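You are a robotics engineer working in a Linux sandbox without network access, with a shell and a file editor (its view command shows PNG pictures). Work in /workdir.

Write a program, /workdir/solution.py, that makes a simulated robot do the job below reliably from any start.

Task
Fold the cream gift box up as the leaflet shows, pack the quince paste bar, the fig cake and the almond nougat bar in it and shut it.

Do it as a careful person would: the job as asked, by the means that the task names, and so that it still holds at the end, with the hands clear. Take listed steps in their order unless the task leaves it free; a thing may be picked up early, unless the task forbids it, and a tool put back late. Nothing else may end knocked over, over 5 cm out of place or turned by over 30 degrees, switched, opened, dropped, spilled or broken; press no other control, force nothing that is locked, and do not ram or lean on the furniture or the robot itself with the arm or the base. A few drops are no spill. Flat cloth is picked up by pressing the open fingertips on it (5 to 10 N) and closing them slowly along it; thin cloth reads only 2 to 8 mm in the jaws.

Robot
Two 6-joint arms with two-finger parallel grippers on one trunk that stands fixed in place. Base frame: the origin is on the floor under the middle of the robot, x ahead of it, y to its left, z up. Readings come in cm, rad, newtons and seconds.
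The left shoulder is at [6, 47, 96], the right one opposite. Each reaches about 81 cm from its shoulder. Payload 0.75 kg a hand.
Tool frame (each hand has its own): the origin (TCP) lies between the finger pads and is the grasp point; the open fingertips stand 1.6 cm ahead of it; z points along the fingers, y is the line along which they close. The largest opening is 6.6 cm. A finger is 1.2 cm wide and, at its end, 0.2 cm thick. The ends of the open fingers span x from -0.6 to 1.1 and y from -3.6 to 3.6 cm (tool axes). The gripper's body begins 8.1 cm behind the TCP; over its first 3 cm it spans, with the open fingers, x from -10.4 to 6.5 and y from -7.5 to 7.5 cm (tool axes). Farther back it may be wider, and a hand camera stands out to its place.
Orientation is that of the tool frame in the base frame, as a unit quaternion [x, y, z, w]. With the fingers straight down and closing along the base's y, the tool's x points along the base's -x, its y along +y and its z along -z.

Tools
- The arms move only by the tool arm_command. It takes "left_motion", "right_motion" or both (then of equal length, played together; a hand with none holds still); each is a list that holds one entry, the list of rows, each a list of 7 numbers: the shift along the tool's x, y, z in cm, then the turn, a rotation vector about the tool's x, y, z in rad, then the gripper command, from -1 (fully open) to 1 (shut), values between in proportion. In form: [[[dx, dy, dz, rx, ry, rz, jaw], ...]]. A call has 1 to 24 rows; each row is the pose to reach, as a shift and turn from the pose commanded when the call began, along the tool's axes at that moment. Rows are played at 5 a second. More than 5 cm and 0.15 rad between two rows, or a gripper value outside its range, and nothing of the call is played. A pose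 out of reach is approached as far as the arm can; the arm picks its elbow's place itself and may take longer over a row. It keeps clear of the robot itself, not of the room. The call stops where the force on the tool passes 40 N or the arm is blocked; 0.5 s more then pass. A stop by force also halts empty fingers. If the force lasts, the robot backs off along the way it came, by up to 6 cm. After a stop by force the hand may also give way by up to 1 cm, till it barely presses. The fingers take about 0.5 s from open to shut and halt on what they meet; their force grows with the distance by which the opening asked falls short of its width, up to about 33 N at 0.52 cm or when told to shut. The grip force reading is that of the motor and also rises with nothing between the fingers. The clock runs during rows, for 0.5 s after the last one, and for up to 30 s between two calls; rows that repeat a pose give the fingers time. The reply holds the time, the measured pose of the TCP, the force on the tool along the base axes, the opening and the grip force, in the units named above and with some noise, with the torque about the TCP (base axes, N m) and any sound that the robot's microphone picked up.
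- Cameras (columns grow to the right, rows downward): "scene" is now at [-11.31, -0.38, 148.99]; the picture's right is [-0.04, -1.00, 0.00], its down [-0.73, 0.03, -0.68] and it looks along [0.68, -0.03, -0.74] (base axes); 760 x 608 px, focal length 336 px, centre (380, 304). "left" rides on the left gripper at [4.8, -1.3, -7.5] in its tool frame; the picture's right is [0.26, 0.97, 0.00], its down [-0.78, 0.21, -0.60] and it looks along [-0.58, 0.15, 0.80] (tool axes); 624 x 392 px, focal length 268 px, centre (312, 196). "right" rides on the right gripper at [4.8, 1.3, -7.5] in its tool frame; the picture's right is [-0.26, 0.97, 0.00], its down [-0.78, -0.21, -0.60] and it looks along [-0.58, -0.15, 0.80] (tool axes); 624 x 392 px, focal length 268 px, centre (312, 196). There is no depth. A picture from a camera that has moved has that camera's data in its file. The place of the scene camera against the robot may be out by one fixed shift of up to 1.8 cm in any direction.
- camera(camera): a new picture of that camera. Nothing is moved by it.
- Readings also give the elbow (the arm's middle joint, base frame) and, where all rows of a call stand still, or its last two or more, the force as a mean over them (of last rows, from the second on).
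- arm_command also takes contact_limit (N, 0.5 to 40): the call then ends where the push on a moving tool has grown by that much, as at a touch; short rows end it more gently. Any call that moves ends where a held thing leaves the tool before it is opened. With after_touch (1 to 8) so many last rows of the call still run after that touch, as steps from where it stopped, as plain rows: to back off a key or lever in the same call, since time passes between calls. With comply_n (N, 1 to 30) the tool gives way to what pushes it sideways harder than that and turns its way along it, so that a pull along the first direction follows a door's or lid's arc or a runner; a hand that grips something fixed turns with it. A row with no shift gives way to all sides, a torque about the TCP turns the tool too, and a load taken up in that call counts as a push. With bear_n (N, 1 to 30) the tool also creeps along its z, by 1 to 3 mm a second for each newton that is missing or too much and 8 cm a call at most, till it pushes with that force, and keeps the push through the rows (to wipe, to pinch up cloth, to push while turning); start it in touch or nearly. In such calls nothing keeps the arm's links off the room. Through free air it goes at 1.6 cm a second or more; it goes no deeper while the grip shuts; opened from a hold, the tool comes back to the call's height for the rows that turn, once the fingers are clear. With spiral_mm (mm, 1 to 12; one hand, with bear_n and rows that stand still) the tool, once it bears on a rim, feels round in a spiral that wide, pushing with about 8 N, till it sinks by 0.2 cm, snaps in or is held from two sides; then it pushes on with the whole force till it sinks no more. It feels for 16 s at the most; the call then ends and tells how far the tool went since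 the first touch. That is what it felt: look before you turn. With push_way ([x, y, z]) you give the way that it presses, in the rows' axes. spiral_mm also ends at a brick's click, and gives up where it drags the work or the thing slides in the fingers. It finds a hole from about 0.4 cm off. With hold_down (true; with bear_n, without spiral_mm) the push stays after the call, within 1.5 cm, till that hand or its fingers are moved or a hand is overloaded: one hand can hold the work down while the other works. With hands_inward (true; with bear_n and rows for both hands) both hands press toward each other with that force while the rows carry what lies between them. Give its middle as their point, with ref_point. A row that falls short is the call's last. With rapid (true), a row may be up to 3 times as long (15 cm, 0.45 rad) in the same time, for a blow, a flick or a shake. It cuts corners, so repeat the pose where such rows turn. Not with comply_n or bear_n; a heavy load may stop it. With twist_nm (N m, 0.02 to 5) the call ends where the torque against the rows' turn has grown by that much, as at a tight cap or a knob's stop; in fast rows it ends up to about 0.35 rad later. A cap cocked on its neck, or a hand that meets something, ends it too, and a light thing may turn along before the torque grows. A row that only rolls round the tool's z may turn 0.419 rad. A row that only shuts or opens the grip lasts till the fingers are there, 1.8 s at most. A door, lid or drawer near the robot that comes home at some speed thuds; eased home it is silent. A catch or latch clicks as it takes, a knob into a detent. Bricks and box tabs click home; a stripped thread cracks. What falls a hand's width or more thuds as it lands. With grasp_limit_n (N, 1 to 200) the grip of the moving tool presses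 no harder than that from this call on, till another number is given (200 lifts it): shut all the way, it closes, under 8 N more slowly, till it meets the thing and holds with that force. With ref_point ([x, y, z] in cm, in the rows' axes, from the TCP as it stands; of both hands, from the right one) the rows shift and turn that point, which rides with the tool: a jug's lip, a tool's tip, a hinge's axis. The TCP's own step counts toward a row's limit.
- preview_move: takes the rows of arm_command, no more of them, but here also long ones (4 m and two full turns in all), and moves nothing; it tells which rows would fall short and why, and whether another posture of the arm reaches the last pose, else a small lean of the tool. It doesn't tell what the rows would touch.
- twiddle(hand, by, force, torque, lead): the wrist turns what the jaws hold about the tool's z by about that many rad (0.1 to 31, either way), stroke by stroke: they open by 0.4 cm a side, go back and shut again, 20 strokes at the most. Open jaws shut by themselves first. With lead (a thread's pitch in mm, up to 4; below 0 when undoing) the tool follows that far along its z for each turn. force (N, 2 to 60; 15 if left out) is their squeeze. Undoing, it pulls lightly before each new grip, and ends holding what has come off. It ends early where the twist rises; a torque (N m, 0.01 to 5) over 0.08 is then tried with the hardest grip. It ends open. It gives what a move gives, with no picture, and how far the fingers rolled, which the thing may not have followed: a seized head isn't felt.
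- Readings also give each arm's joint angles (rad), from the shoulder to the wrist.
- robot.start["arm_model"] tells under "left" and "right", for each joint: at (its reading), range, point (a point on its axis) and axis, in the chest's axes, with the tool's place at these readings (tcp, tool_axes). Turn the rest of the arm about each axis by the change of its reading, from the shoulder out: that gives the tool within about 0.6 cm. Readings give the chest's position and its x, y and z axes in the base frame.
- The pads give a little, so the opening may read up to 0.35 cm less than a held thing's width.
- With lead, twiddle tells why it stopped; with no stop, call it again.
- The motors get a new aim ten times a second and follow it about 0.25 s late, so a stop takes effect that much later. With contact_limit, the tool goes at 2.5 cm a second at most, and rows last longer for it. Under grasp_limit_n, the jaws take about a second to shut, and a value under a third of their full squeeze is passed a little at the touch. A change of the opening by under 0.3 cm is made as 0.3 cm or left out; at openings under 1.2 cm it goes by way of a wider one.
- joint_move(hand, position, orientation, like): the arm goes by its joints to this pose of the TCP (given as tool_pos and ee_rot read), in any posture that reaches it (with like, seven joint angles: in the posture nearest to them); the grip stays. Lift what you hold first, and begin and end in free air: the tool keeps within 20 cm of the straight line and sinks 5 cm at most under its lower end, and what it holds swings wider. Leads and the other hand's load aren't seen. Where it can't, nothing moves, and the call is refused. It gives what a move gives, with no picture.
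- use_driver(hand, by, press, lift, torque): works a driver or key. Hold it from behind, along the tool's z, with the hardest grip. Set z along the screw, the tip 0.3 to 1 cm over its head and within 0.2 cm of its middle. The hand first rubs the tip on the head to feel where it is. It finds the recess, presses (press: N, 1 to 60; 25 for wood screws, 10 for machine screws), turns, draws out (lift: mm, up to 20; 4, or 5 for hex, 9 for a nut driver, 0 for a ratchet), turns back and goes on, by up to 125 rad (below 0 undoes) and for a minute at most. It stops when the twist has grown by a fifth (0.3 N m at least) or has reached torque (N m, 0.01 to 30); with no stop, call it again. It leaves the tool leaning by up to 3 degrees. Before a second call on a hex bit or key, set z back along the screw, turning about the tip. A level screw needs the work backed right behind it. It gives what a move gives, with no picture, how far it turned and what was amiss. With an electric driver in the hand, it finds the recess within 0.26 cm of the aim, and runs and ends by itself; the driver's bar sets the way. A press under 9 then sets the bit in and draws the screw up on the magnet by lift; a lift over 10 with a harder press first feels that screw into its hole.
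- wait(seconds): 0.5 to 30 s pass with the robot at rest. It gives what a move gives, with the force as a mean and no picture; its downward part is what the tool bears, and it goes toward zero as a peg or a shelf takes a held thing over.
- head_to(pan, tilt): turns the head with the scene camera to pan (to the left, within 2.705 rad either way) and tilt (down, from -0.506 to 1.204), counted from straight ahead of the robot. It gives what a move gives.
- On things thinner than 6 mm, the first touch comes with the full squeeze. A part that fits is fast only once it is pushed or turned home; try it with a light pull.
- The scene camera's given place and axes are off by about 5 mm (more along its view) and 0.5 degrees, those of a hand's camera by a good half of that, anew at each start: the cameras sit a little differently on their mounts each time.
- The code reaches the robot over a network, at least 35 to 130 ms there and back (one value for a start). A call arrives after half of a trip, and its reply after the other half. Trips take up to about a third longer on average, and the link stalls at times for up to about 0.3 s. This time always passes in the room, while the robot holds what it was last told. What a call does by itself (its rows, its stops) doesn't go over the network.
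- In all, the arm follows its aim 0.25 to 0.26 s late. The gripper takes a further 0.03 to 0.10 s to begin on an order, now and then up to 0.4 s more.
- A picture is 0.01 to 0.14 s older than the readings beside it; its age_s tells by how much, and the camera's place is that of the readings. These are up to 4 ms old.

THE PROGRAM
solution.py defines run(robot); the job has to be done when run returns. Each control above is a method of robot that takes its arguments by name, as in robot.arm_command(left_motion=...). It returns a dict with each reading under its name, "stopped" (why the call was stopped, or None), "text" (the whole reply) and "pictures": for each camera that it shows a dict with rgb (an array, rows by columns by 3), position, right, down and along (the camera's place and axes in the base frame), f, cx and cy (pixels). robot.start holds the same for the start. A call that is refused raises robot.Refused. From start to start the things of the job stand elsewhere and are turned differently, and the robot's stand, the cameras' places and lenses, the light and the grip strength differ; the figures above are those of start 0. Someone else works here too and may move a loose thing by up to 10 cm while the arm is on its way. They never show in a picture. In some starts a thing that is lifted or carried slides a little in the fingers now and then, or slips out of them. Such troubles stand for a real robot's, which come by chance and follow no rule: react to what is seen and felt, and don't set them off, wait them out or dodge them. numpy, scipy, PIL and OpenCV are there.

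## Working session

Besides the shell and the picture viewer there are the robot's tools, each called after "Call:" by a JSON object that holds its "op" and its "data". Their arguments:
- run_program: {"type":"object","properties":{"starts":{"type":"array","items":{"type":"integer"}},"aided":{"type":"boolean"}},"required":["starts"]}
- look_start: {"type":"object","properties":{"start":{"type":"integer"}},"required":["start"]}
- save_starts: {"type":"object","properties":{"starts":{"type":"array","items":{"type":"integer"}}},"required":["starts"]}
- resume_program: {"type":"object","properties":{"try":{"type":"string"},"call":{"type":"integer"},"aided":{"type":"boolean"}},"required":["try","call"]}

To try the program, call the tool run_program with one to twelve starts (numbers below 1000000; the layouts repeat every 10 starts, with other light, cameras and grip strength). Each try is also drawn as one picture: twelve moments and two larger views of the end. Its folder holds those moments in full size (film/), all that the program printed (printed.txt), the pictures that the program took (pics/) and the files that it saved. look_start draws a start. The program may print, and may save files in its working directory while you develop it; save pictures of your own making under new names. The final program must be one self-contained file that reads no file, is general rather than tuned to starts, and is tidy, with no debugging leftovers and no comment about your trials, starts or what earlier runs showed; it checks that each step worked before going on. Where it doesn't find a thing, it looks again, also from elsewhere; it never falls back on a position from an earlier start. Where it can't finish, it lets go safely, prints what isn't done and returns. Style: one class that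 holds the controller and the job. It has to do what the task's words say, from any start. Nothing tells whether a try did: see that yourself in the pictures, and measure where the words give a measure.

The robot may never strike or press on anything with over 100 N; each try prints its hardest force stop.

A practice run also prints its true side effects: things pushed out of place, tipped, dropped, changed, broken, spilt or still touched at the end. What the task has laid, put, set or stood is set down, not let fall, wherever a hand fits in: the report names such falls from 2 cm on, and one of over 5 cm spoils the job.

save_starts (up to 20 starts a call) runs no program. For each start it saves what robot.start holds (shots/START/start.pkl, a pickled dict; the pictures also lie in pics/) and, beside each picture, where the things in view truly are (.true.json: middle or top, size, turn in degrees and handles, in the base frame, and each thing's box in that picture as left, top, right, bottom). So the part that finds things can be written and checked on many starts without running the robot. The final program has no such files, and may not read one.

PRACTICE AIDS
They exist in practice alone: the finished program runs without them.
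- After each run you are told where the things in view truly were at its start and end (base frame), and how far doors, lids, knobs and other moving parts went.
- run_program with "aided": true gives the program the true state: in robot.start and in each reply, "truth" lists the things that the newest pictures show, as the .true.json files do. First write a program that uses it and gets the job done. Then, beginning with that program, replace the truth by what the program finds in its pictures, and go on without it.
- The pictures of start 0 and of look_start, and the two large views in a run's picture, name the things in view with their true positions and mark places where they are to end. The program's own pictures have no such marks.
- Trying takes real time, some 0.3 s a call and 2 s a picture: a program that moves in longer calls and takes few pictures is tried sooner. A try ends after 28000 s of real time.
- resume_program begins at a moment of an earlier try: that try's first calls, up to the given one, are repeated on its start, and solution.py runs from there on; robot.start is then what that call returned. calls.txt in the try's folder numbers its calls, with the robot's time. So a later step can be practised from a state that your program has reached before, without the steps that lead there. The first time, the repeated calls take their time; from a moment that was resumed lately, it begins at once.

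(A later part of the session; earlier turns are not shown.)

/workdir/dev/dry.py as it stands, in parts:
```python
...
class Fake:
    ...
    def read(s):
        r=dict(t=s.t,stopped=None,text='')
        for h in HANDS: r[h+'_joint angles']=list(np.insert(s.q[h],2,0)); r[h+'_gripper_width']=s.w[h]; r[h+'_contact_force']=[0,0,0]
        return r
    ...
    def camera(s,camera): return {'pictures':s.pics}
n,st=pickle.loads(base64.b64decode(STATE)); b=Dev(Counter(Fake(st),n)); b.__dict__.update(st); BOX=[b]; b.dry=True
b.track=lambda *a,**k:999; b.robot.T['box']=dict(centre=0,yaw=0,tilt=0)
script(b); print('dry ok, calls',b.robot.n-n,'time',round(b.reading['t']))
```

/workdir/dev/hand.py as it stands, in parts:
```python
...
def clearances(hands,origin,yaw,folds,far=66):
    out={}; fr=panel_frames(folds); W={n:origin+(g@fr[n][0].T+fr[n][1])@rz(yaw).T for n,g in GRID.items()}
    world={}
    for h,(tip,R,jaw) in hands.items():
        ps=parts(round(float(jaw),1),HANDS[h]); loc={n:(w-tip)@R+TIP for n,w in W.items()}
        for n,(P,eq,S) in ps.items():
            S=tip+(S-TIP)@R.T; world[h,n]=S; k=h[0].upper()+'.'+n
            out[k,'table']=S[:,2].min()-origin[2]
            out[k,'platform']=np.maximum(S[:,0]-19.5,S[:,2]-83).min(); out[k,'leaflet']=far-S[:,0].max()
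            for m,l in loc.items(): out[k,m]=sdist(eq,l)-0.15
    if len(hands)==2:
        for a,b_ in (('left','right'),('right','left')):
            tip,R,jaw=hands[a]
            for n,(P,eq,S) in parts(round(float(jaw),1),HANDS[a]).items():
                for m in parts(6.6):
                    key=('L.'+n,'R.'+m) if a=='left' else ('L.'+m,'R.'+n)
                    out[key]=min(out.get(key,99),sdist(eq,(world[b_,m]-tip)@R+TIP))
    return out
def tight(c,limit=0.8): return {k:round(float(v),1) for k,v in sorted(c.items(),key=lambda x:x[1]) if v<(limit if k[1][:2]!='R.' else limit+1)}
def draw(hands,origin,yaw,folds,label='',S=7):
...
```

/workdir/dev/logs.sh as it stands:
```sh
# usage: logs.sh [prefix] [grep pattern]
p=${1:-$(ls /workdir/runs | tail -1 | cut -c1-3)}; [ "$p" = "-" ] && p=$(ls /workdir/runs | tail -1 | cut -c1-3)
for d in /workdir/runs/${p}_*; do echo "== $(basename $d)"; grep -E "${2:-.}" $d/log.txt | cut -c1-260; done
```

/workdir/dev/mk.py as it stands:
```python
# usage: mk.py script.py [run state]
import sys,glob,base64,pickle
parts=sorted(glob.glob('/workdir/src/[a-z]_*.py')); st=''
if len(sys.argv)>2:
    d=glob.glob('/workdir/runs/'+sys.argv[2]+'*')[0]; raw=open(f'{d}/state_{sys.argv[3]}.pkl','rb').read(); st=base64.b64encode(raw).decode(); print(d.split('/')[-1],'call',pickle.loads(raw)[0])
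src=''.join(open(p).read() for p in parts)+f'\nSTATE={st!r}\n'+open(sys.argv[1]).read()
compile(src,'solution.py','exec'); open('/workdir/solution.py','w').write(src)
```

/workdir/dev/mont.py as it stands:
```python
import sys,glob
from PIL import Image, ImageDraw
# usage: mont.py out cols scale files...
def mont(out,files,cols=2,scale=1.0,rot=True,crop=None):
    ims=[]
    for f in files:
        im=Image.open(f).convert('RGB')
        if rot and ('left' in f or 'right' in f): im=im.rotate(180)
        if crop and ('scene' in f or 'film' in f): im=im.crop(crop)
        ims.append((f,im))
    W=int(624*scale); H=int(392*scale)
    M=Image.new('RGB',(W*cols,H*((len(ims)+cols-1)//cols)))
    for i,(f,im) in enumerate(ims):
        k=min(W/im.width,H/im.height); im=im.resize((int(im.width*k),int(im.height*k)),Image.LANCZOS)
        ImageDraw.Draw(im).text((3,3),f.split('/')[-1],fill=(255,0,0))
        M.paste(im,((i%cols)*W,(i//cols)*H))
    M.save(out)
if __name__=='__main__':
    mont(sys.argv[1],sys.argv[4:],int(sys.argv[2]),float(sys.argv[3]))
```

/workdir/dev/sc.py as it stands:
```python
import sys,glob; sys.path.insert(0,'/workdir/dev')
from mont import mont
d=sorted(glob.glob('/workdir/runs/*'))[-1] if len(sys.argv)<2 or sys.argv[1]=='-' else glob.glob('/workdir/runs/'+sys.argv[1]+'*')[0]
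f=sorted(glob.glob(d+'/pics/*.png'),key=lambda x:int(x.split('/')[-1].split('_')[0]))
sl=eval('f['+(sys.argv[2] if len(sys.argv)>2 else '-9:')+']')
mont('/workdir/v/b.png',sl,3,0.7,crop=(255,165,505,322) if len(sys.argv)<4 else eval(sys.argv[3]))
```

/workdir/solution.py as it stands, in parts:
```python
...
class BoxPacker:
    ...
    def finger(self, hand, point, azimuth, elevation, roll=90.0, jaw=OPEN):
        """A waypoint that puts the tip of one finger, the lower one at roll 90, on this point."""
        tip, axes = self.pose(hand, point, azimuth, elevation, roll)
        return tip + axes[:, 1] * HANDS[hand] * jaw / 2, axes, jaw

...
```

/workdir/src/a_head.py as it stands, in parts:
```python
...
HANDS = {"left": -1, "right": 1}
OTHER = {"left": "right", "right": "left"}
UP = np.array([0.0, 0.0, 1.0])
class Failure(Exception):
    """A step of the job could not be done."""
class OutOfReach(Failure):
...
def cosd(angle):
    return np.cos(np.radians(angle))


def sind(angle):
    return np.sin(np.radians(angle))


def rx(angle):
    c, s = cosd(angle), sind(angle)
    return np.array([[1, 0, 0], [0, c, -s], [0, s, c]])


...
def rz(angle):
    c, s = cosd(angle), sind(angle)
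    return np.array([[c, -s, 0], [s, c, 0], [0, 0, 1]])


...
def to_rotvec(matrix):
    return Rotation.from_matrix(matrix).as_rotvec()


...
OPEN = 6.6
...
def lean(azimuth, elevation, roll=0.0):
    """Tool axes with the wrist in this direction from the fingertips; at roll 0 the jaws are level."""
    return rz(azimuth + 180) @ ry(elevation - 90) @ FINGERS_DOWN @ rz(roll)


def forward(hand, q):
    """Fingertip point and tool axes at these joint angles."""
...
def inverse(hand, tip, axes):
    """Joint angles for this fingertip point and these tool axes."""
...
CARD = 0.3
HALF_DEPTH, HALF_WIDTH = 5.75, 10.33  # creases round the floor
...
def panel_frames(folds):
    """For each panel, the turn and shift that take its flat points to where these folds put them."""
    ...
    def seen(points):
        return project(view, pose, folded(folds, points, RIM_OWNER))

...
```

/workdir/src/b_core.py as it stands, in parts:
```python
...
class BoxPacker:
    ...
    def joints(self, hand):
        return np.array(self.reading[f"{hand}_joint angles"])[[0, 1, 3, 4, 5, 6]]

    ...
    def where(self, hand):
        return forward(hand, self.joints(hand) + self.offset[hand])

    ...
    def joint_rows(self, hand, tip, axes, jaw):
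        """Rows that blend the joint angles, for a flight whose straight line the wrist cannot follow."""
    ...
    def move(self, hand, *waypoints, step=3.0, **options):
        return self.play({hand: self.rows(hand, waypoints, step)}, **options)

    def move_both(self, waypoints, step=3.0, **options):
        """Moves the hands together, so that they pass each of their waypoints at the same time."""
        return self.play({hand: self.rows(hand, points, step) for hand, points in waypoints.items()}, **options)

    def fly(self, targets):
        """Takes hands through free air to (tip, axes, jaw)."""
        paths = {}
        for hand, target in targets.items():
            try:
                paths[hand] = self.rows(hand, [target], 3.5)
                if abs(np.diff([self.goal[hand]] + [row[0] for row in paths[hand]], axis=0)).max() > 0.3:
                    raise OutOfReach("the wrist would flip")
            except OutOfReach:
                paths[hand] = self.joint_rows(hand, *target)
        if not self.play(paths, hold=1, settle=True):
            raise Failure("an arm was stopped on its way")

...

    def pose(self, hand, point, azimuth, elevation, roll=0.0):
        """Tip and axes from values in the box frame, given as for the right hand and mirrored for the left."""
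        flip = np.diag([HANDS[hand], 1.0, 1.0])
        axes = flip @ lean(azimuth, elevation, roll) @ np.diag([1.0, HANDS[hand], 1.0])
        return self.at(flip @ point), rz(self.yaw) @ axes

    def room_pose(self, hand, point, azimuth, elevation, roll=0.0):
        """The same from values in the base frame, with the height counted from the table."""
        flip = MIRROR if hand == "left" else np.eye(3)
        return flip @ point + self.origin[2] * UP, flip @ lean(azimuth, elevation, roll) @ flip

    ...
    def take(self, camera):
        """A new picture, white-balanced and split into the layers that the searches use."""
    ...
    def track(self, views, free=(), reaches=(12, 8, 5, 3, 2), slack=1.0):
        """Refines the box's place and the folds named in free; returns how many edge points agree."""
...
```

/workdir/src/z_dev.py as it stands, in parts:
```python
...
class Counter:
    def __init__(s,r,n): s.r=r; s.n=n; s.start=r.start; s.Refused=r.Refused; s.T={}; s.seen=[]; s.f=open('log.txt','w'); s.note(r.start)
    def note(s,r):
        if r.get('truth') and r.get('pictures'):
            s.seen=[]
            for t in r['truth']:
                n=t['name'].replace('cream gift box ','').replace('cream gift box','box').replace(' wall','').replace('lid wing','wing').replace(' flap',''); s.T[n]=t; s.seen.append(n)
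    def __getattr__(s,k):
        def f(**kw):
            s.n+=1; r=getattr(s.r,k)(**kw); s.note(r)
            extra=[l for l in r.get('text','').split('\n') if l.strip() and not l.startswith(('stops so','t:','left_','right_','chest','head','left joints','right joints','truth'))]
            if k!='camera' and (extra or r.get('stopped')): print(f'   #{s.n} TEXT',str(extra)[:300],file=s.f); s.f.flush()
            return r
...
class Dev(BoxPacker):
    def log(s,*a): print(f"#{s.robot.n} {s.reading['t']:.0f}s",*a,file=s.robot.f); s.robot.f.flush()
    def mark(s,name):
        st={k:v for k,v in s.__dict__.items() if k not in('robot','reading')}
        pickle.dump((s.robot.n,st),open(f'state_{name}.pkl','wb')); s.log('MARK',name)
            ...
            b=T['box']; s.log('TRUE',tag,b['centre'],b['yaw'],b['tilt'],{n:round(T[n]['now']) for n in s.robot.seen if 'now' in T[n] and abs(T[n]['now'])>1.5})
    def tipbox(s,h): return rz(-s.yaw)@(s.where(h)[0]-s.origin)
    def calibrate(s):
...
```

```bash
cd /workdir && python3 - <<'EOF'
import re
s=open('src/b_core.py').read()
old=s[s.index('    def pose(self, hand, point'):s.index('    def room_pose')]
new='''    def pose(self, hand, point, axes, jaw=0.0, finger=(0, 0, 0), push=(0, 0, 0)):
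        """A waypoint from values in the box frame, given as for the right hand and mirrored for the left.

        The point is midway between the fingertips, or on the one that lies more in the direction finger.
        """
        flip = rz(self.yaw) @ np.diag([HANDS[hand], 1.0, 1.0])
        tip = point - axes[:, 1] * np.sign(axes[:, 1] @ finger) * jaw / 2
        return self.origin + flip @ tip, flip @ axes @ np.diag([1.0, HANDS[hand], 1.0]), jaw, flip @ push

'''
s=s.replace(old,new)
s=s.replace('paths[hand] = self.joint_rows(hand, *target)','paths[hand] = self.joint_rows(hand, *target[:3])')
open('src/b_core.py','w').write(s)
EOF
cat > src/c_fold.py <<'EOF'

    # ----------------------------------------------------------------------------------- folding

    def look(self, *cameras, free=()):
        return self.track([self.take(camera) for camera in ("scene", *cameras)], free, reaches=(8, 5, 3, 2))

    def tip_in_box(self, hand):
        return rz(-self.yaw) @ (forward(hand, self.goal[hand])[0] - self.origin) * [HANDS[hand], 1, 1]

    def withdraw(self, hand, *steps):
        """Takes the hand away by these steps in the box frame, without turning it."""
        tip = forward(hand, self.goal[hand])[0]
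        ways = np.cumsum([(0, 0, 0), *steps], 0) * [HANDS[hand], 1, 1] @ rz(self.yaw).T
        self.move(hand, *[(tip + way, None, None, np.zeros(3)) for way in ways], step=2.5)

    def arrive(self, targets):
        """Takes hands to these waypoints; one that has to turn far does so out at the side of the box."""
        aside = {}
        for hand, (tip, axes, jaw, _) in targets.items():
            if abs(inverse(hand, tip, axes) - self.goal[hand])[3:].max() > 0.7:
                aside[hand] = (self.pose(hand, np.array([22.0, -3, 14]), np.eye(3))[0], axes, jaw)
        if aside:
            self.move_both({hand: [(target[0],)] for hand, target in aside.items()}, step=4.0)
            self.fly(aside)
        self.fly(targets)

    def hold_down(self, hand, u, v, axes, jaw=0.0, above=8.0):
        """Presses the fingertips on a flat part of the box."""
        def at(z, force=0.0):
            return self.pose(hand, np.array([u, v, CARD + 0.5 * abs(axes[2, 0]) + z]), axes, jaw, push=-force * UP)
        self.arrive({hand: at(above)})
        self.move(hand, at(1.0), step=2.0, settle=True)
        self.move(hand, at(0), at(0, HOLD_FORCE), step=0.5)

    def work(self, hand, waypoints, step):
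        """Moves one hand while the other holds the box down and braces it against the push."""
        holder, rows = OTHER[hand], self.rows(hand, waypoints, step)
        brace = [(self.goal[holder], self.jaw[holder], -HOLD_FORCE * UP - 0.7 * push * [1, 1, 0]) for _, _, push in rows]
        if not self.play({hand: rows, holder: brace}):
            raise Failure(f"the {hand} hand was stopped")

    def prise(self, hand, edge, outward, axes, radius, angle, force):
        """Lifts a flap off the table by the friction of one fingertip, pressed hard against its edge."""
        way = rz(outward) @ [1, 0, 0]

        def at(out, up, push=(0, 0, 0)):
            point = np.array([*edge, 0.2 * np.hypot(*axes[:2, 2])]) + out * way + up * UP
            return self.pose(hand, point, axes, OPEN, way, push)

        def arc(a, push):
            return at(radius * (cosd(a) - 1), radius * sind(a), -push * (cosd(a) * way + sind(a) * UP))

        self.arrive({hand: at(0.6, 4)})
        self.look(hand)
        self.move(hand, at(0.55, 0.8), step=1.5, settle=True)
        self.work(hand, [at(0.5, 0), at(0.5, 0, -4 * UP), at(0, 0, -4 * UP)]
                  + [at(0, 0, -4 * UP - force * part * way) for part in (0.2, 0.4, 0.6, 0.8, 1)], 0.25)
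        self.work(hand, [at(0, 0, -2 * UP - force * way)] + [arc(a, force) for a in np.linspace(0, angle, 5)], 0.3)
        self.work(hand, [arc(angle, 0), at(1.5, radius * sind(angle))], 1.0)

    def fold_front(self):
        axes = lean(-90, 80, -90)

        def at(angle):
            edge = np.array([5.0, -HALF_DEPTH - 5.3 * cosd(angle), 5.3 * sind(angle)])
            point = edge + 1.1 * axes[:, 2] + [0, 0.25, 0]
            face = np.array([5.0, -HALF_DEPTH - 4.1 * cosd(angle), 0.15 + 4.1 * sind(angle)])
            point += np.clip((angle - 70) / 20, 0, 1) * (face - point)
            push = 6 * np.clip((70 - angle) / 30, 0, 1) * np.array([0, 1, 0])
            return point, push

        self.hold_down("left", -1, 1.5, lean(25, 45, 90))
        self.prise("right", (2.5, -11.05), -90, axes, 5.3, 42, 20)
        self.note("prised", "front")
        start = np.array([5.0, -12.2, 0.3])
        path = [(start + [0, 0, 2], np.zeros(3)), (start, np.zeros(3)), (start + [0, 1.2, 0], np.zeros(3))]
        path += [at(angle) for angle in range(15, 146, 10)]
        self.work("right", [self.pose("right", point, axes, OPEN, (0, -1, 0), push) for point, push in path], 0.7)
        self.note("pushed", "front")
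        self.withdraw("right", (0, -2.5, 3), (0, -3, 1.5), (0, 0, 3))
        self.folds["front"] = 72.0
        self.note("front done", "front")
        self.withdraw("left", (0, 0, 8))

    def fold_back(self):
        hinge = np.array([0, HALF_DEPTH, CARD / 2])

        def carried(angle, point, axes, *rest):
            return self.pose("right", hinge + rx(angle) @ (point - hinge), rx(angle) @ axes, *rest)

        self.withdraw("right", (14, 0, 3))
        self.hold_down("left", 1, 17, lean(-25, 50), OPEN)
        self.prise("right", (13.8, 17.6), 0, lean(-4, 67, 90), 4.6, 36, 20)
        self.note("prised", "right wing")
        self.withdraw("left", (0, 0, 8))
        self.hold_down("left", 0, 1, lean(0, 45, 90))
        axes = lean(-8, 30, 90)
        self.arrive({"right": carried(0, np.array([15, 18, 3]), axes, OPEN, -UP)})
        self.look("right", free=["right wing"])
        self.move("right", carried(0, np.array([14.8, 18, 1]), axes, OPEN, -UP), settle=True)
        self.work("right", [carried(0, np.array([u, 18, 0.15]), axes, OPEN, -UP) for u in (14.6, 12.6)], 0.4)
        self.work("right", [carried(angle, np.array([11, 18, 0.15]), axes, OPEN, rx(angle) @ -UP) for angle in range(5, 66, 10)]
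                  + [carried(20, np.array([u, 18, 0.15]), axes, OPEN, -UP) for u in (11, 16)], 1.5)
        self.folds["back"] = 35.0
        self.note("half", "back", "lid", "right wing")
        self.withdraw("left", (0, 0, 8))
        self.hold_down("left", 15.5, 0, lean(0, 45), OPEN)

        def rod(angle, u=10.5):
            return self.pose("right", hinge + rx(angle) @ [u, 12.5, -0.7], lean(-5, 18))
        self.arrive({"right": rod(24, 17)})
        self.work("right", [rod(24)] + [rod(angle) for angle in range(35, 146, 10)], 1.5)
        self.note("pushed", "back", "lid", "right wing")
        self.work("right", [rod(angle) for angle in range(130, 59, -10)] + [rod(60, 17)], 2.5)
        self.folds["back"] = 72.0
        self.note("back done", "back", "lid", "right wing")

    def fold_ears(self, hand):
        for wall, side in (("back", 1), ("front", -1)):
            def at(angle, reach=3.9):
                turn, shift = panel_frames({**self.folds, f"right {wall} ear": angle})[f"right {wall} ear"]
                return self.pose(hand, turn @ [9.98 + reach, side * 8.3, -0.15] + shift, lean(0, 32))
            self.arrive({hand: at(-25, 8.5)})
            self.look(hand, free=[wall])
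            self.work(hand, [at(-25, 4.6)] + [at(angle) for angle in range(-10, 146, 15)], 1.0)
            self.note("pushed", wall, f"{hand} {wall} ear")
            self.work(hand, [at(angle) for angle in (120, 95, 70)] + [at(50, 9)], 2.0)
            self.folds[f"{hand} {wall} ear"] = 72.0
            self.note("ear done", wall, f"{hand} {wall} ear")
EOF
sed -i 's/^BLANK_MIDDLE = .*/&\nHOLD_FORCE = 20.0/' src/b_core.py
python3 - <<'EOF'
s=open('/workdir/src/z_dev.py').read()
s=s.replace("    def tipbox(","""    def note(s,tag,*names,cams=('scene',)):
        for c in cams: s.robot.camera(camera=c)
        T=s.robot.T; b=T.get('box',{})
        for c in HANDS:
            if any(n not in s.robot.fresh for n in names): s.robot.camera(camera=c)
        s.log('  ',tag,{n:round(T[n]['now']) if n in s.robot.fresh else None for n in names},'box',b.get('centre'),b.get('yaw'),'tilt',b.get('tilt'),'F',np.round(rz(-s.yaw)@s.reading['left_contact_force']),np.round(rz(-s.yaw)@s.reading['right_contact_force']))
    def look(s,*c,free=()):
        n=super().look(*c,free=free); T=s.robot.T; b=T.get('box')
        if b and b['centre']!=0: s.log('   look',n,'err',s.origin[:2]-b['centre'][:2],round(s.yaw-b['yaw'],1),{k:(round(s.folds[k]),round(T[k]['now']) if k in s.robot.fresh else None) for k in free})
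        return n
    def tipbox(""")
s=s.replace("s.T[n]=t; s.seen.append(n)","s.T[n]=t; s.seen.append(n); s.fresh.add(n)").replace("s.seen=[]; s.f=open","s.seen=[]; s.fresh=set(); s.f=open")
s=s.replace("s.n+=1; r=getattr(s.r,k)(**kw); s.note(r)","s.n+=1; r=getattr(s.r,k)(**kw)\n            if k!='camera': s.fresh=set()\n            s.note(r)")
open('/workdir/src/z_dev.py','w').write(s)
s=open('/workdir/dev/dry.py').read()
s=s.replace("script(b); print(","""exec(open('/workdir/dev/hand.py').read()); FR=[]; play0=b.play; SHOW=eval(sys.argv[1]) if len(sys.argv)>1 else []
def play(paths,**k):
    n=max(map(len,paths.values())); worst={}; st=[f for f in traceback.extract_stack() if f.name not in('play','move','move_both','fly','work','<module>','script')]
    for i in sorted(set(list(range(1,n,2))+[n-1])):
        hands={h:(*forward(h,paths[h][min(i,len(paths[h])-1)][0]),paths[h][min(i,len(paths[h])-1)][1]) if h in paths else (*forward(h,b.goal[h]),b.jaw[h]) for h in HANDS}
        for key,v in tight(clearances(hands,b.origin,b.yaw,b.folds,b.far)).items():
            if key[0][2]=='f' and key[1][:2]!='R.' and (key[0][0]=='L' and 'left' not in paths or key[0][0]=='R' and 'right' not in paths or key[1] in('table','floor') and v>-0.15 or len(paths)==2 and np.linalg.norm(paths['left' if key[0][0]=='L' else 'right'][0][2])>12): continue
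            if v<worst.get(key,(9,))[0]: worst[key]=(v,i)
    r=play0(paths,**k)
    if b.robot.n in SHOW: FR.append(draw(hands,b.origin,b.yaw,b.folds,str(b.robot.n)))
    if worst: print('#%d'%b.robot.n,'/'.join(f.name for f in st[-2:]),n,' '.join(f'{a}|{c}:{v}@{i}' for (a,c),(v,i) in list(worst.items())[:6]))
    return r
if os.environ.get('CHECK','1')=='1': b.play=play
try: script(b)
finally:
    if FR: cv2.imwrite('/workdir/v/b.png',np.vstack(FR))
print(""")
s=s.replace("b.track=lambda *a,**k:999;","b.track=lambda *a,**k:999; b.take=lambda c:None;")
open('/workdir/dev/dry.py','w').write(s)
EOF
cat > dev/s7.py <<'EOF'
def script(b):
    b.fold_front(); b.mark('front')
    b.fold_back(); b.mark('back')
    b.fold_ears('right'); b.withdraw('left',(0,0,8)); b.hold_down('right',15.5,0,lean(0,45),OPEN); b.fold_ears('left'); b.mark('ears')
EOF
python3 dev/mk.py dev/s7.py 016_start7 ready && time python3 dev/dry.py
```

```text
016_start7 call 47
#54 fold_front/prise 3 R.f+|front:0.6@2
#55 fold_front/prise 12 R.f+|front:-0.1@7 R.f-|front:0.7@3
#56 fold_front/prise 18 L.rail|R.rail:1.6@7 L.rail|R.f-:1.7@17
#57 fold_front/prise 7 L.rail|R.f-:1.7@1
#62 fold_front 37 R.f+|front:-0.0@9 L.rail|R.f-:1.2@36 L.rail|R.d405:0.2@36 L.rail|R.rail:1.2@36 L.body|R.d405:1.5@36
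#66 fold_front/withdraw 7 L.rail|R.d405:1.4@1 L.rail|R.f-:1.7@1Traceback (most recent call last):
  File "/workdir/dev/dry.py", line 38, in <module>
    try: script(b)
         ~~~~~~^^^
  File "<string>", line 887, in script
  File "<string>", line 855, in mark
_pickle.PicklingError: Can't pickle <function <lambda> at 0x7fef7d4c8900>: attribute lookup <lambda> on __main__ failed

real	0m1.338s
user	0m1.374s
sys	0m0.082s
```

```bash
cd /workdir && sed -i "s/if k not in('robot','reading')}/if k not in('robot','reading','dry') and not callable(v)}/" src/z_dev.py && sed -i 's/self.hold_down("left", -1, 1.5, lean(25, 45, 90))/self.hold_down("left", 2, 2, lean(25, 45, 90))/; s/self.prise("right", (2.5, -11.05)/self.prise("right", (-2.5, -11.05)/' src/c_fold.py && python3 dev/mk.py dev/s7.py 016_start7 ready && time python3 dev/dry.py
```

```text
016_start7 call 47
#54 fold_front/prise 3 R.f+|front:0.6@2
#55 fold_front/prise 12 R.f+|front:-0.1@7 R.f-|front:0.7@3
#62 fold_front 43 R.f+|front:-0.0@15 L.rail|R.d405:0.3@42
#66 fold_front/withdraw 7 L.rail|R.d405:1.7@1
#73 fold_back/hold_down 4 L.f-|lid:0.8@3
#74 fold_back/hold_down 6 L.f+|lid:0.0@1 L.f-|lid:0.1@1
#77 prise/arrive 8 R.d405|leaflet:-0.6@7
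#78 fold_back/prise 3 R.d405|leaflet:-0.6@1 R.f-|right wing:0.7@2
#79 fold_back/prise 12 R.d405|leaflet:-0.6@1 R.f-|right wing:-0.1@7
#80 fold_back/prise 14 R.d405|leaflet:-0.6@1
#81 fold_back/prise 7 R.d405|leaflet:-0.7@5
#85 fold_back/withdraw 8 R.d405|leaflet:-0.7@1 L.f+|lid:0.0@1 L.f-|lid:0.1@1
#86 hold_down/arrive 12 R.d405|leaflet:-0.7@1
#87 fold_back/hold_down 4 R.d405|leaflet:-0.7@1
#88 fold_back/hold_down 6 R.d405|leaflet:-0.7@1
#91 fold_back/arrive 7 R.d405|leaflet:-0.5@6
#92 fold_back 1 R.d405|leaflet:-0.5@0
#93 fold_back 8 R.d405|leaflet:-0.5@1 R.f-|right wing:-0.3@5
#95 fold_back 26 R.d405|leaflet:0.5@1 R.f-|right wing:0.6@1
#103 fold_back/hold_down 4 L.f-|left top:0.8@3 L.f+|left top:0.8@3
#104 fold_back/hold_down 6 L.f-|left top:-0.0@1 L.f+|left top:-0.0@1 L.f-|left outer:0.1@1 L.f+|left outer:0.1@1 L.f-|left inner:0.2@1 L.f+|left inner:0.2@1
#109 fold_back 29 R.f+|right wing:-0.7@5 R.f-|right wing:-0.5@5
#119 fold_ears 26 R.f+|right back ear:-0.4@5 R.f-|right back ear:-0.5@7 R.rail|right wing:-0.1@25Traceback (most recent call last):
  File "/workdir/dev/dry.py", line 38, in <module>
    try: script(b)
         ~~~~~~^^^
  File "<string>", line 889, in script
  File "<string>", line 824, in fold_ears
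  File "<string>", line 721, in arrive
  File "<string>", line 112, in inverse
OutOfReach: a joint of the right arm is at its limit: [ 0.62  1.79  0.97 -2.97]

real	0m2.735s
user	0m2.829s
sys	0m0.078s
```

```bash
cd /workdir && sed -i "s/far-S\[:,0\].max()/(far+0.25*(S[:,2]-origin[2])-S[:,0]).min()/" dev/hand.py && sed -i 's/+ shift, lean(0, 32))/+ shift, lean(-10 * side, 32, 25 - 10 * side))/; s/self.pose("right", point, axes, OPEN, (0, -1, 0), push)/self.pose("right", point + [1.5, 0, 0], axes, OPEN, (0, -1, 0), push)/' src/c_fold.py && python3 dev/mk.py dev/s7.py 016_start7 ready && time python3 dev/dry.py "[62,95,109]" | cut -c1-220
```

```text
016_start7 call 47
#54 fold_front/prise 3 R.f+|front:0.6@2
#55 fold_front/prise 12 R.f+|front:-0.1@7 R.f-|front:0.7@3
#62 fold_front 45 R.f+|front:-0.0@17 L.rail|R.d405:1.0@43
#73 fold_back/hold_down 4 L.f-|lid:0.8@3
#74 fold_back/hold_down 6 L.f+|lid:0.0@1 L.f-|lid:0.1@1
#78 fold_back/prise 3 R.f-|right wing:0.7@2
#79 fold_back/prise 12 R.f-|right wing:-0.1@7
#85 fold_back/withdraw 8 L.f+|lid:0.0@1 L.f-|lid:0.1@1
#93 fold_back 8 R.f-|right wing:-0.3@5
#95 fold_back 26 R.f-|right wing:0.6@1
#103 fold_back/hold_down 4 L.f-|left top:0.8@3 L.f+|left top:0.8@3
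#104 fold_back/hold_down 6 L.f-|left top:-0.0@1 L.f+|left top:-0.0@1 L.f-|left outer:0.1@1 L.f+|left outer:0.1@1 L.f-|left inner:0.2@1 L.f+|left inner:0.2@1
#109 fold_back 29 R.f+|right wing:-0.7@5 R.f-|right wing:-0.5@5
#119 fold_ears 26 R.f+|right back ear:-0.5@5 R.f-|right back ear:-0.3@7
#129 fold_ears 26 R.f-|right front ear:-0.5@5 R.f+|right front ear:-0.4@7
#137 withdraw 8 L.f-|left top:-0.0@1 L.f+|left top:-0.0@1 L.f-|left outer:0.1@1 L.f+|left outer:0.1@1 L.f-|left inner:0.2@1 L.f+|left inner:0.2@1
#140 hold_down 6 R.f+|right outer:0.1@1 R.f+|right top:0.1@1 R.f-|right outer:0.1@1 R.f-|right top:0.1@1 R.f+|right inner:0.2@1 R.f-|right inner:0.2@1
#143 fold_ears 26 L.f-|left back ear:-0.5@5 L.f+|left back ear:-0.3@7
#153 fold_ears 26 L.f+|left front ear:-0.5@5 L.f-|left front ear:-0.4@7
dry ok, calls 113 time 163
real	0m3.521s
user	0m3.631s
sys	0m0.067s
```

View /workdir/v/b.png

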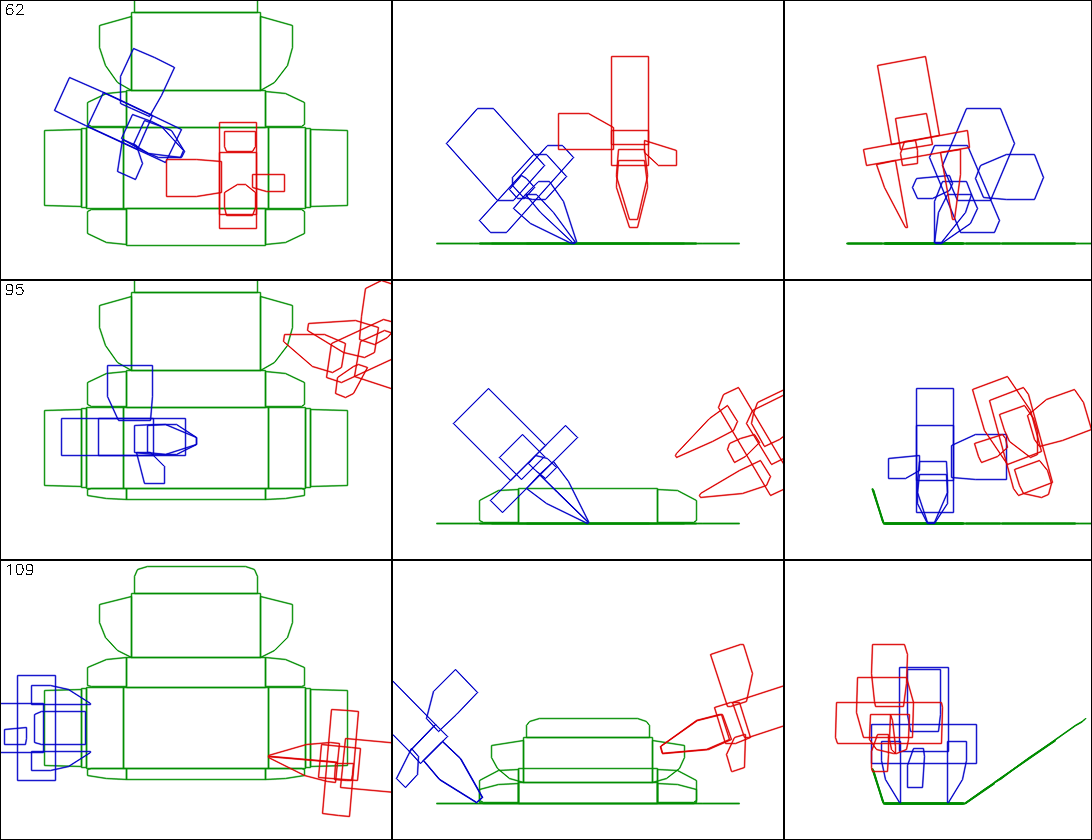

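```bash
cd /workdir && sed -i 's/self.hold_down("left", 0, 1, lean(0, 45, 90))/self.hold_down("left", 0, -0.5, lean(-5, 52))/; s/15.5, 0, lean(0, 45), OPEN/17.5, 0, lean(0, 45), OPEN/' src/c_fold.py && sed -i 's/15.5,0,lean/17.5,0,lean/' dev/s7.py && python3 dev/mk.py dev/s7.py 016_start7 ready && python3 dev/dry.py | grep -v "f[+-]|" | cut -c1-220
```

```text
016_start7 call 47
dry ok, calls 113 time 159
```

Call:
{"op": "resume_program", "data": {"try": "016_start7", "call": 47, "aided": true}}

```text
start 7: the program ran to its end; ended at 153 s after 28 calls; force stops 0; side effects: gift lid is still touched; picture: runs/023_start7/film.png
truly, at the start (base frame, cm): cream gift box middle [37.3, -10.1, 74.1], turned -60.0 degrees; quince paste bar middle [36.7, 33.9, 75.0], turned -105.0 degrees; cream gift box inside top [37.6, -9.9, 74.3], turned -60.0 degrees; fig cake middle [46.9, 31.6, 75.0], turned 27.0 degrees; almond nougat bar middle [30.0, -37.5, 75.0], turned -171.0 degrees; cream gift box left inner wall middle [27.8, 6.3, 74.1], turned to 0.0 degrees (shut 90.0, open 0.0); cream gift box left wall top middle [29.3, 3.8, 74.1], turned to 0.0 degrees (shut 90.0, open 0.0); cream gift box left back ear middle [38.2, 4.9, 74.1], turned to 0.0 degrees (shut 90.0, open 0.0); cream gift box front wall middle [30.1, -14.3, 74.1], turned to 0.0 degrees (shut 90.0, open 0.0); cream gift box left outer wall middle [30.8, 1.2, 74.1], turned to -0.0 degrees (shut 90.0, open 0.0); cream gift box right front ear middle [36.4, -25.0, 74.1], turned to -0.0 degrees (shut 90.0, open 0.0); cream gift box left lid wing middle [46.2, 8.0, 74.1], turned to 0.0 degrees (shut 90.0, open 0.0); cream gift box right outer wall middle [43.8, -21.3, 74.1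], turned to -0.0 degrees (shut 90.0, open 0.0); cream gift box left front ear middle [23.9, -3.4, 74.1], turned to -0.0 degrees (shut 90.0, open 0.0); cream gift box right wall top middle [45.3, -23.9, 74.1], turned to 0.0 degrees (shut 90.0, open 0.0); cream gift box back wall middle [44.6, -5.8, 74.1], turned to -0.0 degrees (shut 90.0, open 0.0)
truly, at the end (base frame, cm): cream gift box middle [39.8, -0.5, 74.2], turned -85.0 degrees; quince paste bar middle [36.7, 33.9, 75.0], turned -105.0 degrees; cream gift box inside top [40.2, -0.5, 74.3], turned -85.0 degrees; fig cake middle [46.9, 31.6, 75.0], turned 27.0 degrees; almond nougat bar middle [30.0, -37.5, 75.0], turned -171.0 degrees; cream gift box lid middle [56.4, 0.9, 74.1], turned to 0.0 degrees (shut 90.0, open 0.0); cream gift box right lid wing middle [57.4, -10.2, 74.2], turned to 0.1 degrees (shut 90.0, open 0.0); cream gift box back wall middle [48.2, 0.2, 74.1], turned to -0.0 degrees (shut 90.0, open 0.0); cream gift box tuck flap middle [64.2, 1.6, 74.1], turned to 0.0 degrees (shut 90.0, open 0.0); cream gift box left lid wing middle [55.6, 12.0, 74.1], turned to 0.0 degrees (shut 90.0, open 0.0); cream gift box right back ear middle [49.1, -12.3, 74.2], turned to 0.0 degrees (shut 90.0, open 0.0); cream gift box left back ear middle [47.0, 12.7, 74.2], turned to 0.0 degrees (shut 90.0, open 0.0); cream gift box right outer wall middle [40.9, -13.5, 74.2], turned to 0.2 degrees (shut 90.0, open 0.0); cream gift box right wall top middle [41.1, -16.4, 74.2], turned to -0.0 degrees (shut 90.0, open 0.0); cream gift box right inner wall middle [41.4, -19.4, 74.2], turned to -0.0 degrees (shut 90.0, open 0.0); cream gift box left outer wall middle [38.7, 12.5, 74.2], turned to 0.2 degrees (shut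 90.0, open 0.0)
truly, parts that move: cream gift box left inner wall turns from 90 (shut) to 0 (open) degrees: 0 at the start, 0 to 0 on the way, 0 at the end; cream gift box left wall top turns from 90 (shut) to 0 (open) degrees: 0 at the start, 0 to 0 on the way, 0 at the end; cream gift box left back ear turns from 90 (shut) to 0 (open) degrees: 0 at the start, 0 to 0 on the way, 0 at the end; cream gift box front wall turns from 90 (shut) to 0 (open) degrees: 0 at the start, 0 to 0.3 on the way, 0 at the end; cream gift box left outer wall turns from 90 (shut) to 0 (open) degrees: -0 at the start, -0 to 0.2 on the way, 0.2 at the end; cream gift box right front ear turns from 90 (shut) to 0 (open) degrees: -0 at the start, -0 to -0 on the way, 0 at the end; cream gift box left lid wing turns from 90 (shut) to 0 (open) degrees: 0 at the start, 0 to 0 on the way, 0 at the end; cream gift box right outer wall turns from 90 (shut) to 0 (open) degrees: -0 at the start, -0 to 0.2 on the way, 0.2 at the end
FAILED    raise OutOfReach(f"a joint of the {hand} arm is at its limit: {np.round([shoulder, twist, pitch, roll], 2)}")
<run_path>.OutOfReach: a joint of the right arm is at its limit: [1.18 0.38 1.21 0.37]
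```

```bash
cd /workdir && sh dev/logs.sh
```

```text
== 023_start7
#55 112s    look 260 err [-0.13 -0.32] -0.6 {}
#60 123s    prised {'front': 0} box [39.5, -0.2, 74.1] -85.0 tilt 0 F [-4. -4. 29.] [-13.   7.  -4.]
#63 134s    pushed {'front': 0} box [39.5, -0.2, 74.1] -85.0 tilt 0 F [-2. -0. 29.] [ 8. -7.  1.]
#65 136s    front done {'front': 0} box [39.5, -0.2, 74.1] -85.0 tilt 0 F [-2. -0. 29.] [-1.  0. -4.]
#66 138s MARK front
#75 153s    look 265 err [-0.34 -0.31] -0.6 {}
#75 153s Traceback (most recent call last):
  File "solution.py", line 882, in run
    try: script(b)
         ~~~~~~^^^
  File "solution.py", line 888, in script
    b.fold_back(); b.mark('back')
    ~~~~~~~~~~~^^
  File "solution.py", line 794, in fold_back
    self.prise("right", (13.8, 17.6), 0, lean(-4, 67, 90), 4.6, 36, 20)
    ~~~~~~~~~~^^^^^^^^^^^^^^^^^^^^^^^^^^^^^^^^^^^^^^^^^^^^^^^^^^^^^^^^^
  File "solution.py", line 756, in prise
    self.move(hand, at(0.55, 0.8), step=1.5, settle=True)
    ~~~~~~~~~^^^^^^^^^^^^^^^^^^^^^^^^^^^^^^^^^^^^^^^^^^^^
  File "solution.py", line 414, in move
    return self.play({hand: self.rows(hand, waypoints, step)}, **options)
                            ~~~~~~~~~^^^^^^^^^^^^^^^^^^^^^^^
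  File "solution.py", line 367, in rows
    q = inverse(hand, last[0] + part * (tip - last[0]), last[1] @ from_rotvec(part * turn))
  File "solution.py", line 112, in inverse
    raise OutOfReach(f"a joint of the {hand} arm is at its limit: {np.round([shoulder, twist, pitch, roll], 2)}")
<run_path>.OutOfReach: a joint of the right arm is at its limit: [1.18 0.38 1.21 0.37]
```

```bash
cd /workdir && ls runs/023_start7/pics/*.png | tail -12 | xargs -n1 basename | tr '\n' ' '; python3 dev/sc.py - -9:-3 "(300,190,520,330)"
```

```text
065_scene.png 074_scene.png 075_right.png 081_scene.png 085_scene.png 087_scene.png 098_scene.png 099_right.png 
```

View /workdir/v/b.png

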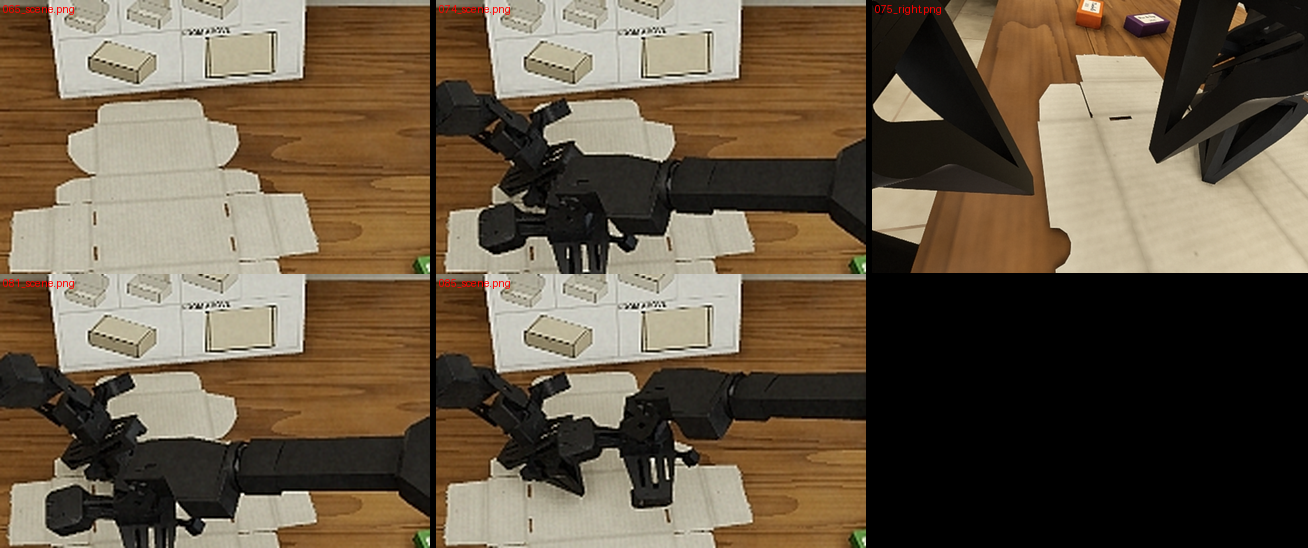

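```bash
cd /workdir && python3 - <<'EOF'
s=open('/workdir/src/z_dev.py').read()
s=s.replace("    def tipbox(","""    VERB=False
    def work(s,h,*a,**k):
        super().work(h,*a,**k)
        if s.VERB:
            t,R=s.where(h); g,G=forward(h,s.goal[h]); B=rz(-s.yaw)
            s.log('      w goal',B@(g-s.origin),'err',B@(t-g),'rot',np.round(B@np.degrees(to_rotvec(R@G.T)),1),'push',np.round(B@s.push[h]),'F',np.round(B@s.reading[h+'_contact_force']),'dq',np.round(np.degrees(s.joints(h)+s.offset[h]-s.goal[h]),1))
    def tipbox(""")
open('/workdir/src/z_dev.py','w').write(s)
s=open('/workdir/src/c_fold.py').read()
s=s.replace("""        self.work(hand, [at(0, 0, -2 * UP - force * way)] + [arc(a, force) for a in np.linspace(0, angle, 5)], 0.3)
""","""        self.robot.camera(camera=hand)
        self.work(hand, [at(0, 0, -2 * UP - force * way)] + [arc(a, force) for a in np.linspace(0, angle, 9)[:2]], 0.3)
        self.note("a", "front", cams=[hand])
        self.work(hand, [arc(a, force) for a in np.linspace(0, angle, 9)[2:]], 0.3)
        self.note("b", "front", cams=[hand])
""")
open('/workdir/src/c_fold.py','w').write(s)
EOF
cat > dev/s8.py <<'EOF'
def script(b):
    b.VERB=True
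    b.hold_down("left", 2, 2, lean(25, 45, 90))
    for u,el,H in ((-2.5,80,20),(4,75,20),(4,70,26)):
        b.log(u,el,H); b.prise("right", (u, -11.05), -90, lean(-90, el, -90), 5.3, 42, H); b.note('rest','front',cams=['right'])
        if b.robot.T.get('front',{}).get('now',0)>5: break
EOF
python3 dev/mk.py dev/s8.py 016_start7 ready && python3 dev/dry.py | grep -v "f[+-]|" | cut -c1-220
```

```text
016_start7 call 47
#89 prise 4 R.rail|platform:0.7@1
dry ok, calls 53 time 49
```

Call:
{"op": "resume_program", "data": {"try": "016_start7", "call": 47, "aided": true}}

```text
start 7: the program ran to its end; ended at 151 s after 41 calls; force stops 0; side effects: gift is still touched; picture: runs/024_start7/film.png
truly, at the start (base frame, cm): cream gift box middle [37.3, -10.1, 74.1], turned -60.0 degrees; quince paste bar middle [36.7, 33.9, 75.0], turned -105.0 degrees; cream gift box inside top [37.6, -9.9, 74.3], turned -60.0 degrees; fig cake middle [46.9, 31.6, 75.0], turned 27.0 degrees; almond nougat bar middle [30.0, -37.5, 75.0], turned -171.0 degrees; cream gift box left inner wall middle [27.8, 6.3, 74.1], turned to 0.0 degrees (shut 90.0, open 0.0); cream gift box left wall top middle [29.3, 3.8, 74.1], turned to 0.0 degrees (shut 90.0, open 0.0); cream gift box left back ear middle [38.2, 4.9, 74.1], turned to 0.0 degrees (shut 90.0, open 0.0); cream gift box front wall middle [30.1, -14.3, 74.1], turned to 0.0 degrees (shut 90.0, open 0.0); cream gift box left outer wall middle [30.8, 1.2, 74.1], turned to -0.0 degrees (shut 90.0, open 0.0); cream gift box right front ear middle [36.4, -25.0, 74.1], turned to -0.0 degrees (shut 90.0, open 0.0); cream gift box left lid wing middle [46.2, 8.0, 74.1], turned to 0.0 degrees (shut 90.0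, open 0.0); cream gift box right outer wall middle [43.8, -21.3, 74.1], turned to -0.0 degrees (shut 90.0, open 0.0); cream gift box left front ear middle [23.9, -3.4, 74.1], turned to -0.0 degrees (shut 90.0, open 0.0); cream gift box right wall top middle [45.3, -23.9, 74.1], turned to 0.0 degrees (shut 90.0, open 0.0); cream gift box back wall middle [44.6, -5.8, 74.1], turned to -0.0 degrees (shut 90.0, open 0.0)
truly, at the end (base frame, cm): cream gift box middle [40.8, 0.5, 74.1], turned -80.0 degrees; quince paste bar middle [36.7, 33.9, 75.0], turned -105.0 degrees; cream gift box inside top [41.2, 0.6, 74.3], turned -80.0 degrees; fig cake middle [46.9, 31.6, 75.0], turned 27.0 degrees; almond nougat bar middle [30.0, -37.5, 75.0], turned -171.0 degrees; cream gift box back wall middle [49.1, 2.0, 74.2], turned to 0.0 degrees (shut 90.0, open 0.0); cream gift box front wall middle [32.6, -1.0, 74.2], turned to 0.0 degrees (shut 90.0, open 0.0); cream gift box left outer wall middle [38.5, 13.3, 74.2], turned to 0.2 degrees (shut 90.0, open 0.0); cream gift box right front ear middle [34.9, -13.3, 74.2], turned to 0.1 degrees (shut 90.0, open 0.0); cream gift box left back ear middle [46.7, 14.3, 74.2], turned to 0.1 degrees (shut 90.0, open 0.0); cream gift box left wall top middle [38.0, 16.2, 74.2], turned to 0.0 degrees (shut 90.0, open 0.0); cream gift box left front ear middle [30.4, 11.3, 74.2], turned to 0.0 degrees (shut 90.0, open 0.0); cream gift box lid middle [57.2, 3.5, 74.2], turned to -0.0 degrees (shut 90.0, open 0.0); cream gift box right outer wall middle [43.1, -12.3, 74.2], turned to 0.2 degrees (shut 90.0, open 0.0); cream gift box left inner wall middle [37.4, 19.1, 74.2], turned to 0.0 degrees (shut 90.0, open 0.0); cream gift box right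 back ear middle [51.2, -10.3, 74.2], turned to 0.1 degrees (shut 90.0, open 0.0)
truly, parts that move: cream gift box left inner wall turns from 90 (shut) to 0 (open) degrees: 0 at the start, 0 to 0 on the way, 0 at the end; cream gift box left wall top turns from 90 (shut) to 0 (open) degrees: 0 at the start, 0 to 0 on the way, 0 at the end; cream gift box left back ear turns from 90 (shut) to 0 (open) degrees: 0 at the start, 0 to 0.1 on the way, 0.1 at the end; cream gift box front wall turns from 90 (shut) to 0 (open) degrees: 0 at the start, 0 to 2 on the way, 0 at the end; cream gift box left outer wall turns from 90 (shut) to 0 (open) degrees: -0 at the start, -0 to 0.3 on the way, 0.2 at the end; cream gift box right front ear turns from 90 (shut) to 0 (open) degrees: -0 at the start, -0 to 0.1 on the way, 0.1 at the end; cream gift box left lid wing turns from 90 (shut) to 0 (open) degrees: 0 at the start, 0 to 0 on the way, 0 at the end; cream gift box right outer wall turns from 90 (shut) to 0 (open) degrees: -0 at the start, -0 to 0.3 on the way, 0.2 at the end
```

```bash
cd /workdir && sh dev/logs.sh
```

```text
== 024_start7
#52 109s -2.5 80 20
#55 112s    look 257 err [-0.13 -0.32] -0.6 {}
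#57 117s       w goal [-2.5  -7.8   0.61] err [-0.18  0.36  0.08] rot [ 3.7 -1.4  3.5] push [-0. 20. -4.] F [  2. -15.   3.] dq [ 1.2  0.1  0.4 -4.7 -0.9  0.2]
#59 118s       w goal [-2.5  -7.78  1.09] err [-0.14  0.41 -0.21] rot [ 3.8 -1.7  3.5] push [-0. 20. -2.] F [ -1. -14.  -7.] dq [ 1.2  0.6  0.  -4.9 -0.7  0.3]
#60 118s    a {'front': 2} box [39.6, -0.1, 74.1] -85.0 tilt 0 F [ 3.  9. 25.] [ -1. -14.  -7.]
#61 122s       w goal [-2.5  -6.44  4.15] err [ 2.59  3.59 -1.12] rot [ 3.5 -2.9 -0.6] push [ -0.  15. -13.] F [ 1.  1. -4.] dq [-2.9  1.1  0.8 -5.1 -1.2  0. ]
#62 122s    b {'front': 0} box [39.6, -0.1, 74.1] -85.0 tilt 0 F [-2.  2. 24.] [ 1.  1. -4.]
#63 124s       w goal [-2.5  -9.3   4.15] err [ 0.32  0.04 -0.35] rot [-0.4 -0.4 -0.2] push [0. 0. 0.] F [-13.   5.  -5.] dq [-0.2  0.2  0.3  0.2  0.  -0.1]
#64 124s    rest {'front': 0} box [39.6, -0.1, 74.1] -85.0 tilt 0 F [-2. -2. 28.] [-13.   5.  -5.]
#64 124s 4 75 20
#67 126s    look 271 err [-0.11 -0.33] -0.9 {}
#69 130s       w goal [ 4.   -7.86  0.91] err [ 0.    0.24 -0.04] rot [ 2.4 -1.9  3.7] push [-0. 20. -4.] F [ 10. -19.   5.] dq [ 0.9  0.3  0.2 -4.  -0.  -0.1]
#71 132s       w goal [ 4.   -7.84  1.39] err [-0.04  0.45 -0.27] rot [ 3.  -2.   4.1] push [-0. 20. -2.] F [  1. -12.  -7.] dq [ 0.9  0.7  0.1 -4.9 -0.5  0.2]
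#72 132s    a {'front': 2} box [40.0, 0.1, 74.1] -83.0 tilt 0 F [-1.  8. 27.] [  1. -12.  -7.]
#73 135s       w goal [ 4.   -6.5   4.45] err [ 1.68  2.1  -0.9 ] rot [ 2.2 -2.1  0.6] push [ -0.  15. -13.] F [-1.  0. -6.] dq [-2.   1.1  0.6 -4.  -1.2  0.1]
#74 135s    b {'front': 0} box [40.0, 0.1, 74.1] -83.0 tilt 0 F [-1.  6. 28.] [-1.  0. -6.]
#75 137s       w goal [ 4.   -9.36  4.45] err [-0.11 -0.07 -0.12] rot [ 0.2 -0.1  0.4] push [0. 0. 0.] F [-11.   5.  -4.] dq [ 0.2  0.2 -0.  -0.3 -0.2  0. ]
#76 137s    rest {'front': 0} box [40.0, 0.1, 74.1] -83.0 tilt 0 F [-10.  -4.  33.] [-11.   5.  -4.]
#76 137s 4 70 26
#79 138s    look 248 err [-0.16 -0.29] -1.2 {}
#81 144s       w goal [ 4.   -7.95  1.2 ] err [0.01 0.85 0.12] rot [ 3.1 -2.6  4.6] push [-0. 26. -4.] F [  5. -16.   3.] dq [ 0.5  0.5 -0.2 -5.1  0.1 -0.8]
#83 145s       w goal [ 4.   -7.93  1.68] err [1.67 4.81 1.22] rot [ 5.4 -1.6  1.9] push [-0. 26. -2.] F [-2.  2. -6.] dq [-4.   0.  -1.1 -7.4 -0.8 -0.8]
#84 145s    a {'front': 0} box [40.8, 0.5, 74.1] -80.0 tilt 0 F [-6.  6. 29.] [-2.  2. -6.]
#85 149s       w goal [ 4.   -6.59  4.74] err [ 2.04  2.58 -1.05] rot [ 2.1 -2.6  0.4] push [ -0.  19. -17.] F [ 2. -0. -6.] dq [-2.7  1.6  0.1 -4.3 -0.8 -0.2]
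#86 149s    b {'front': 0} box [40.8, 0.5, 74.1] -80.0 tilt 0 F [-6.  4. 29.] [ 2. -0. -6.]
#87 151s       w goal [ 4.   -9.45  4.74] err [ 0.01  0.04 -0.26] rot [ 0.1 -0.3  0.3] push [0. 0. 0.] F [-9.  5. -4.] dq [ 0.   0.4 -0.1 -0.3 -0.1 -0.1]
#88 151s    rest {'front': 0} box [40.8, 0.5, 74.1] -80.0 tilt 0 F [-14. -10.  33.] [-9.  5. -4.]
```

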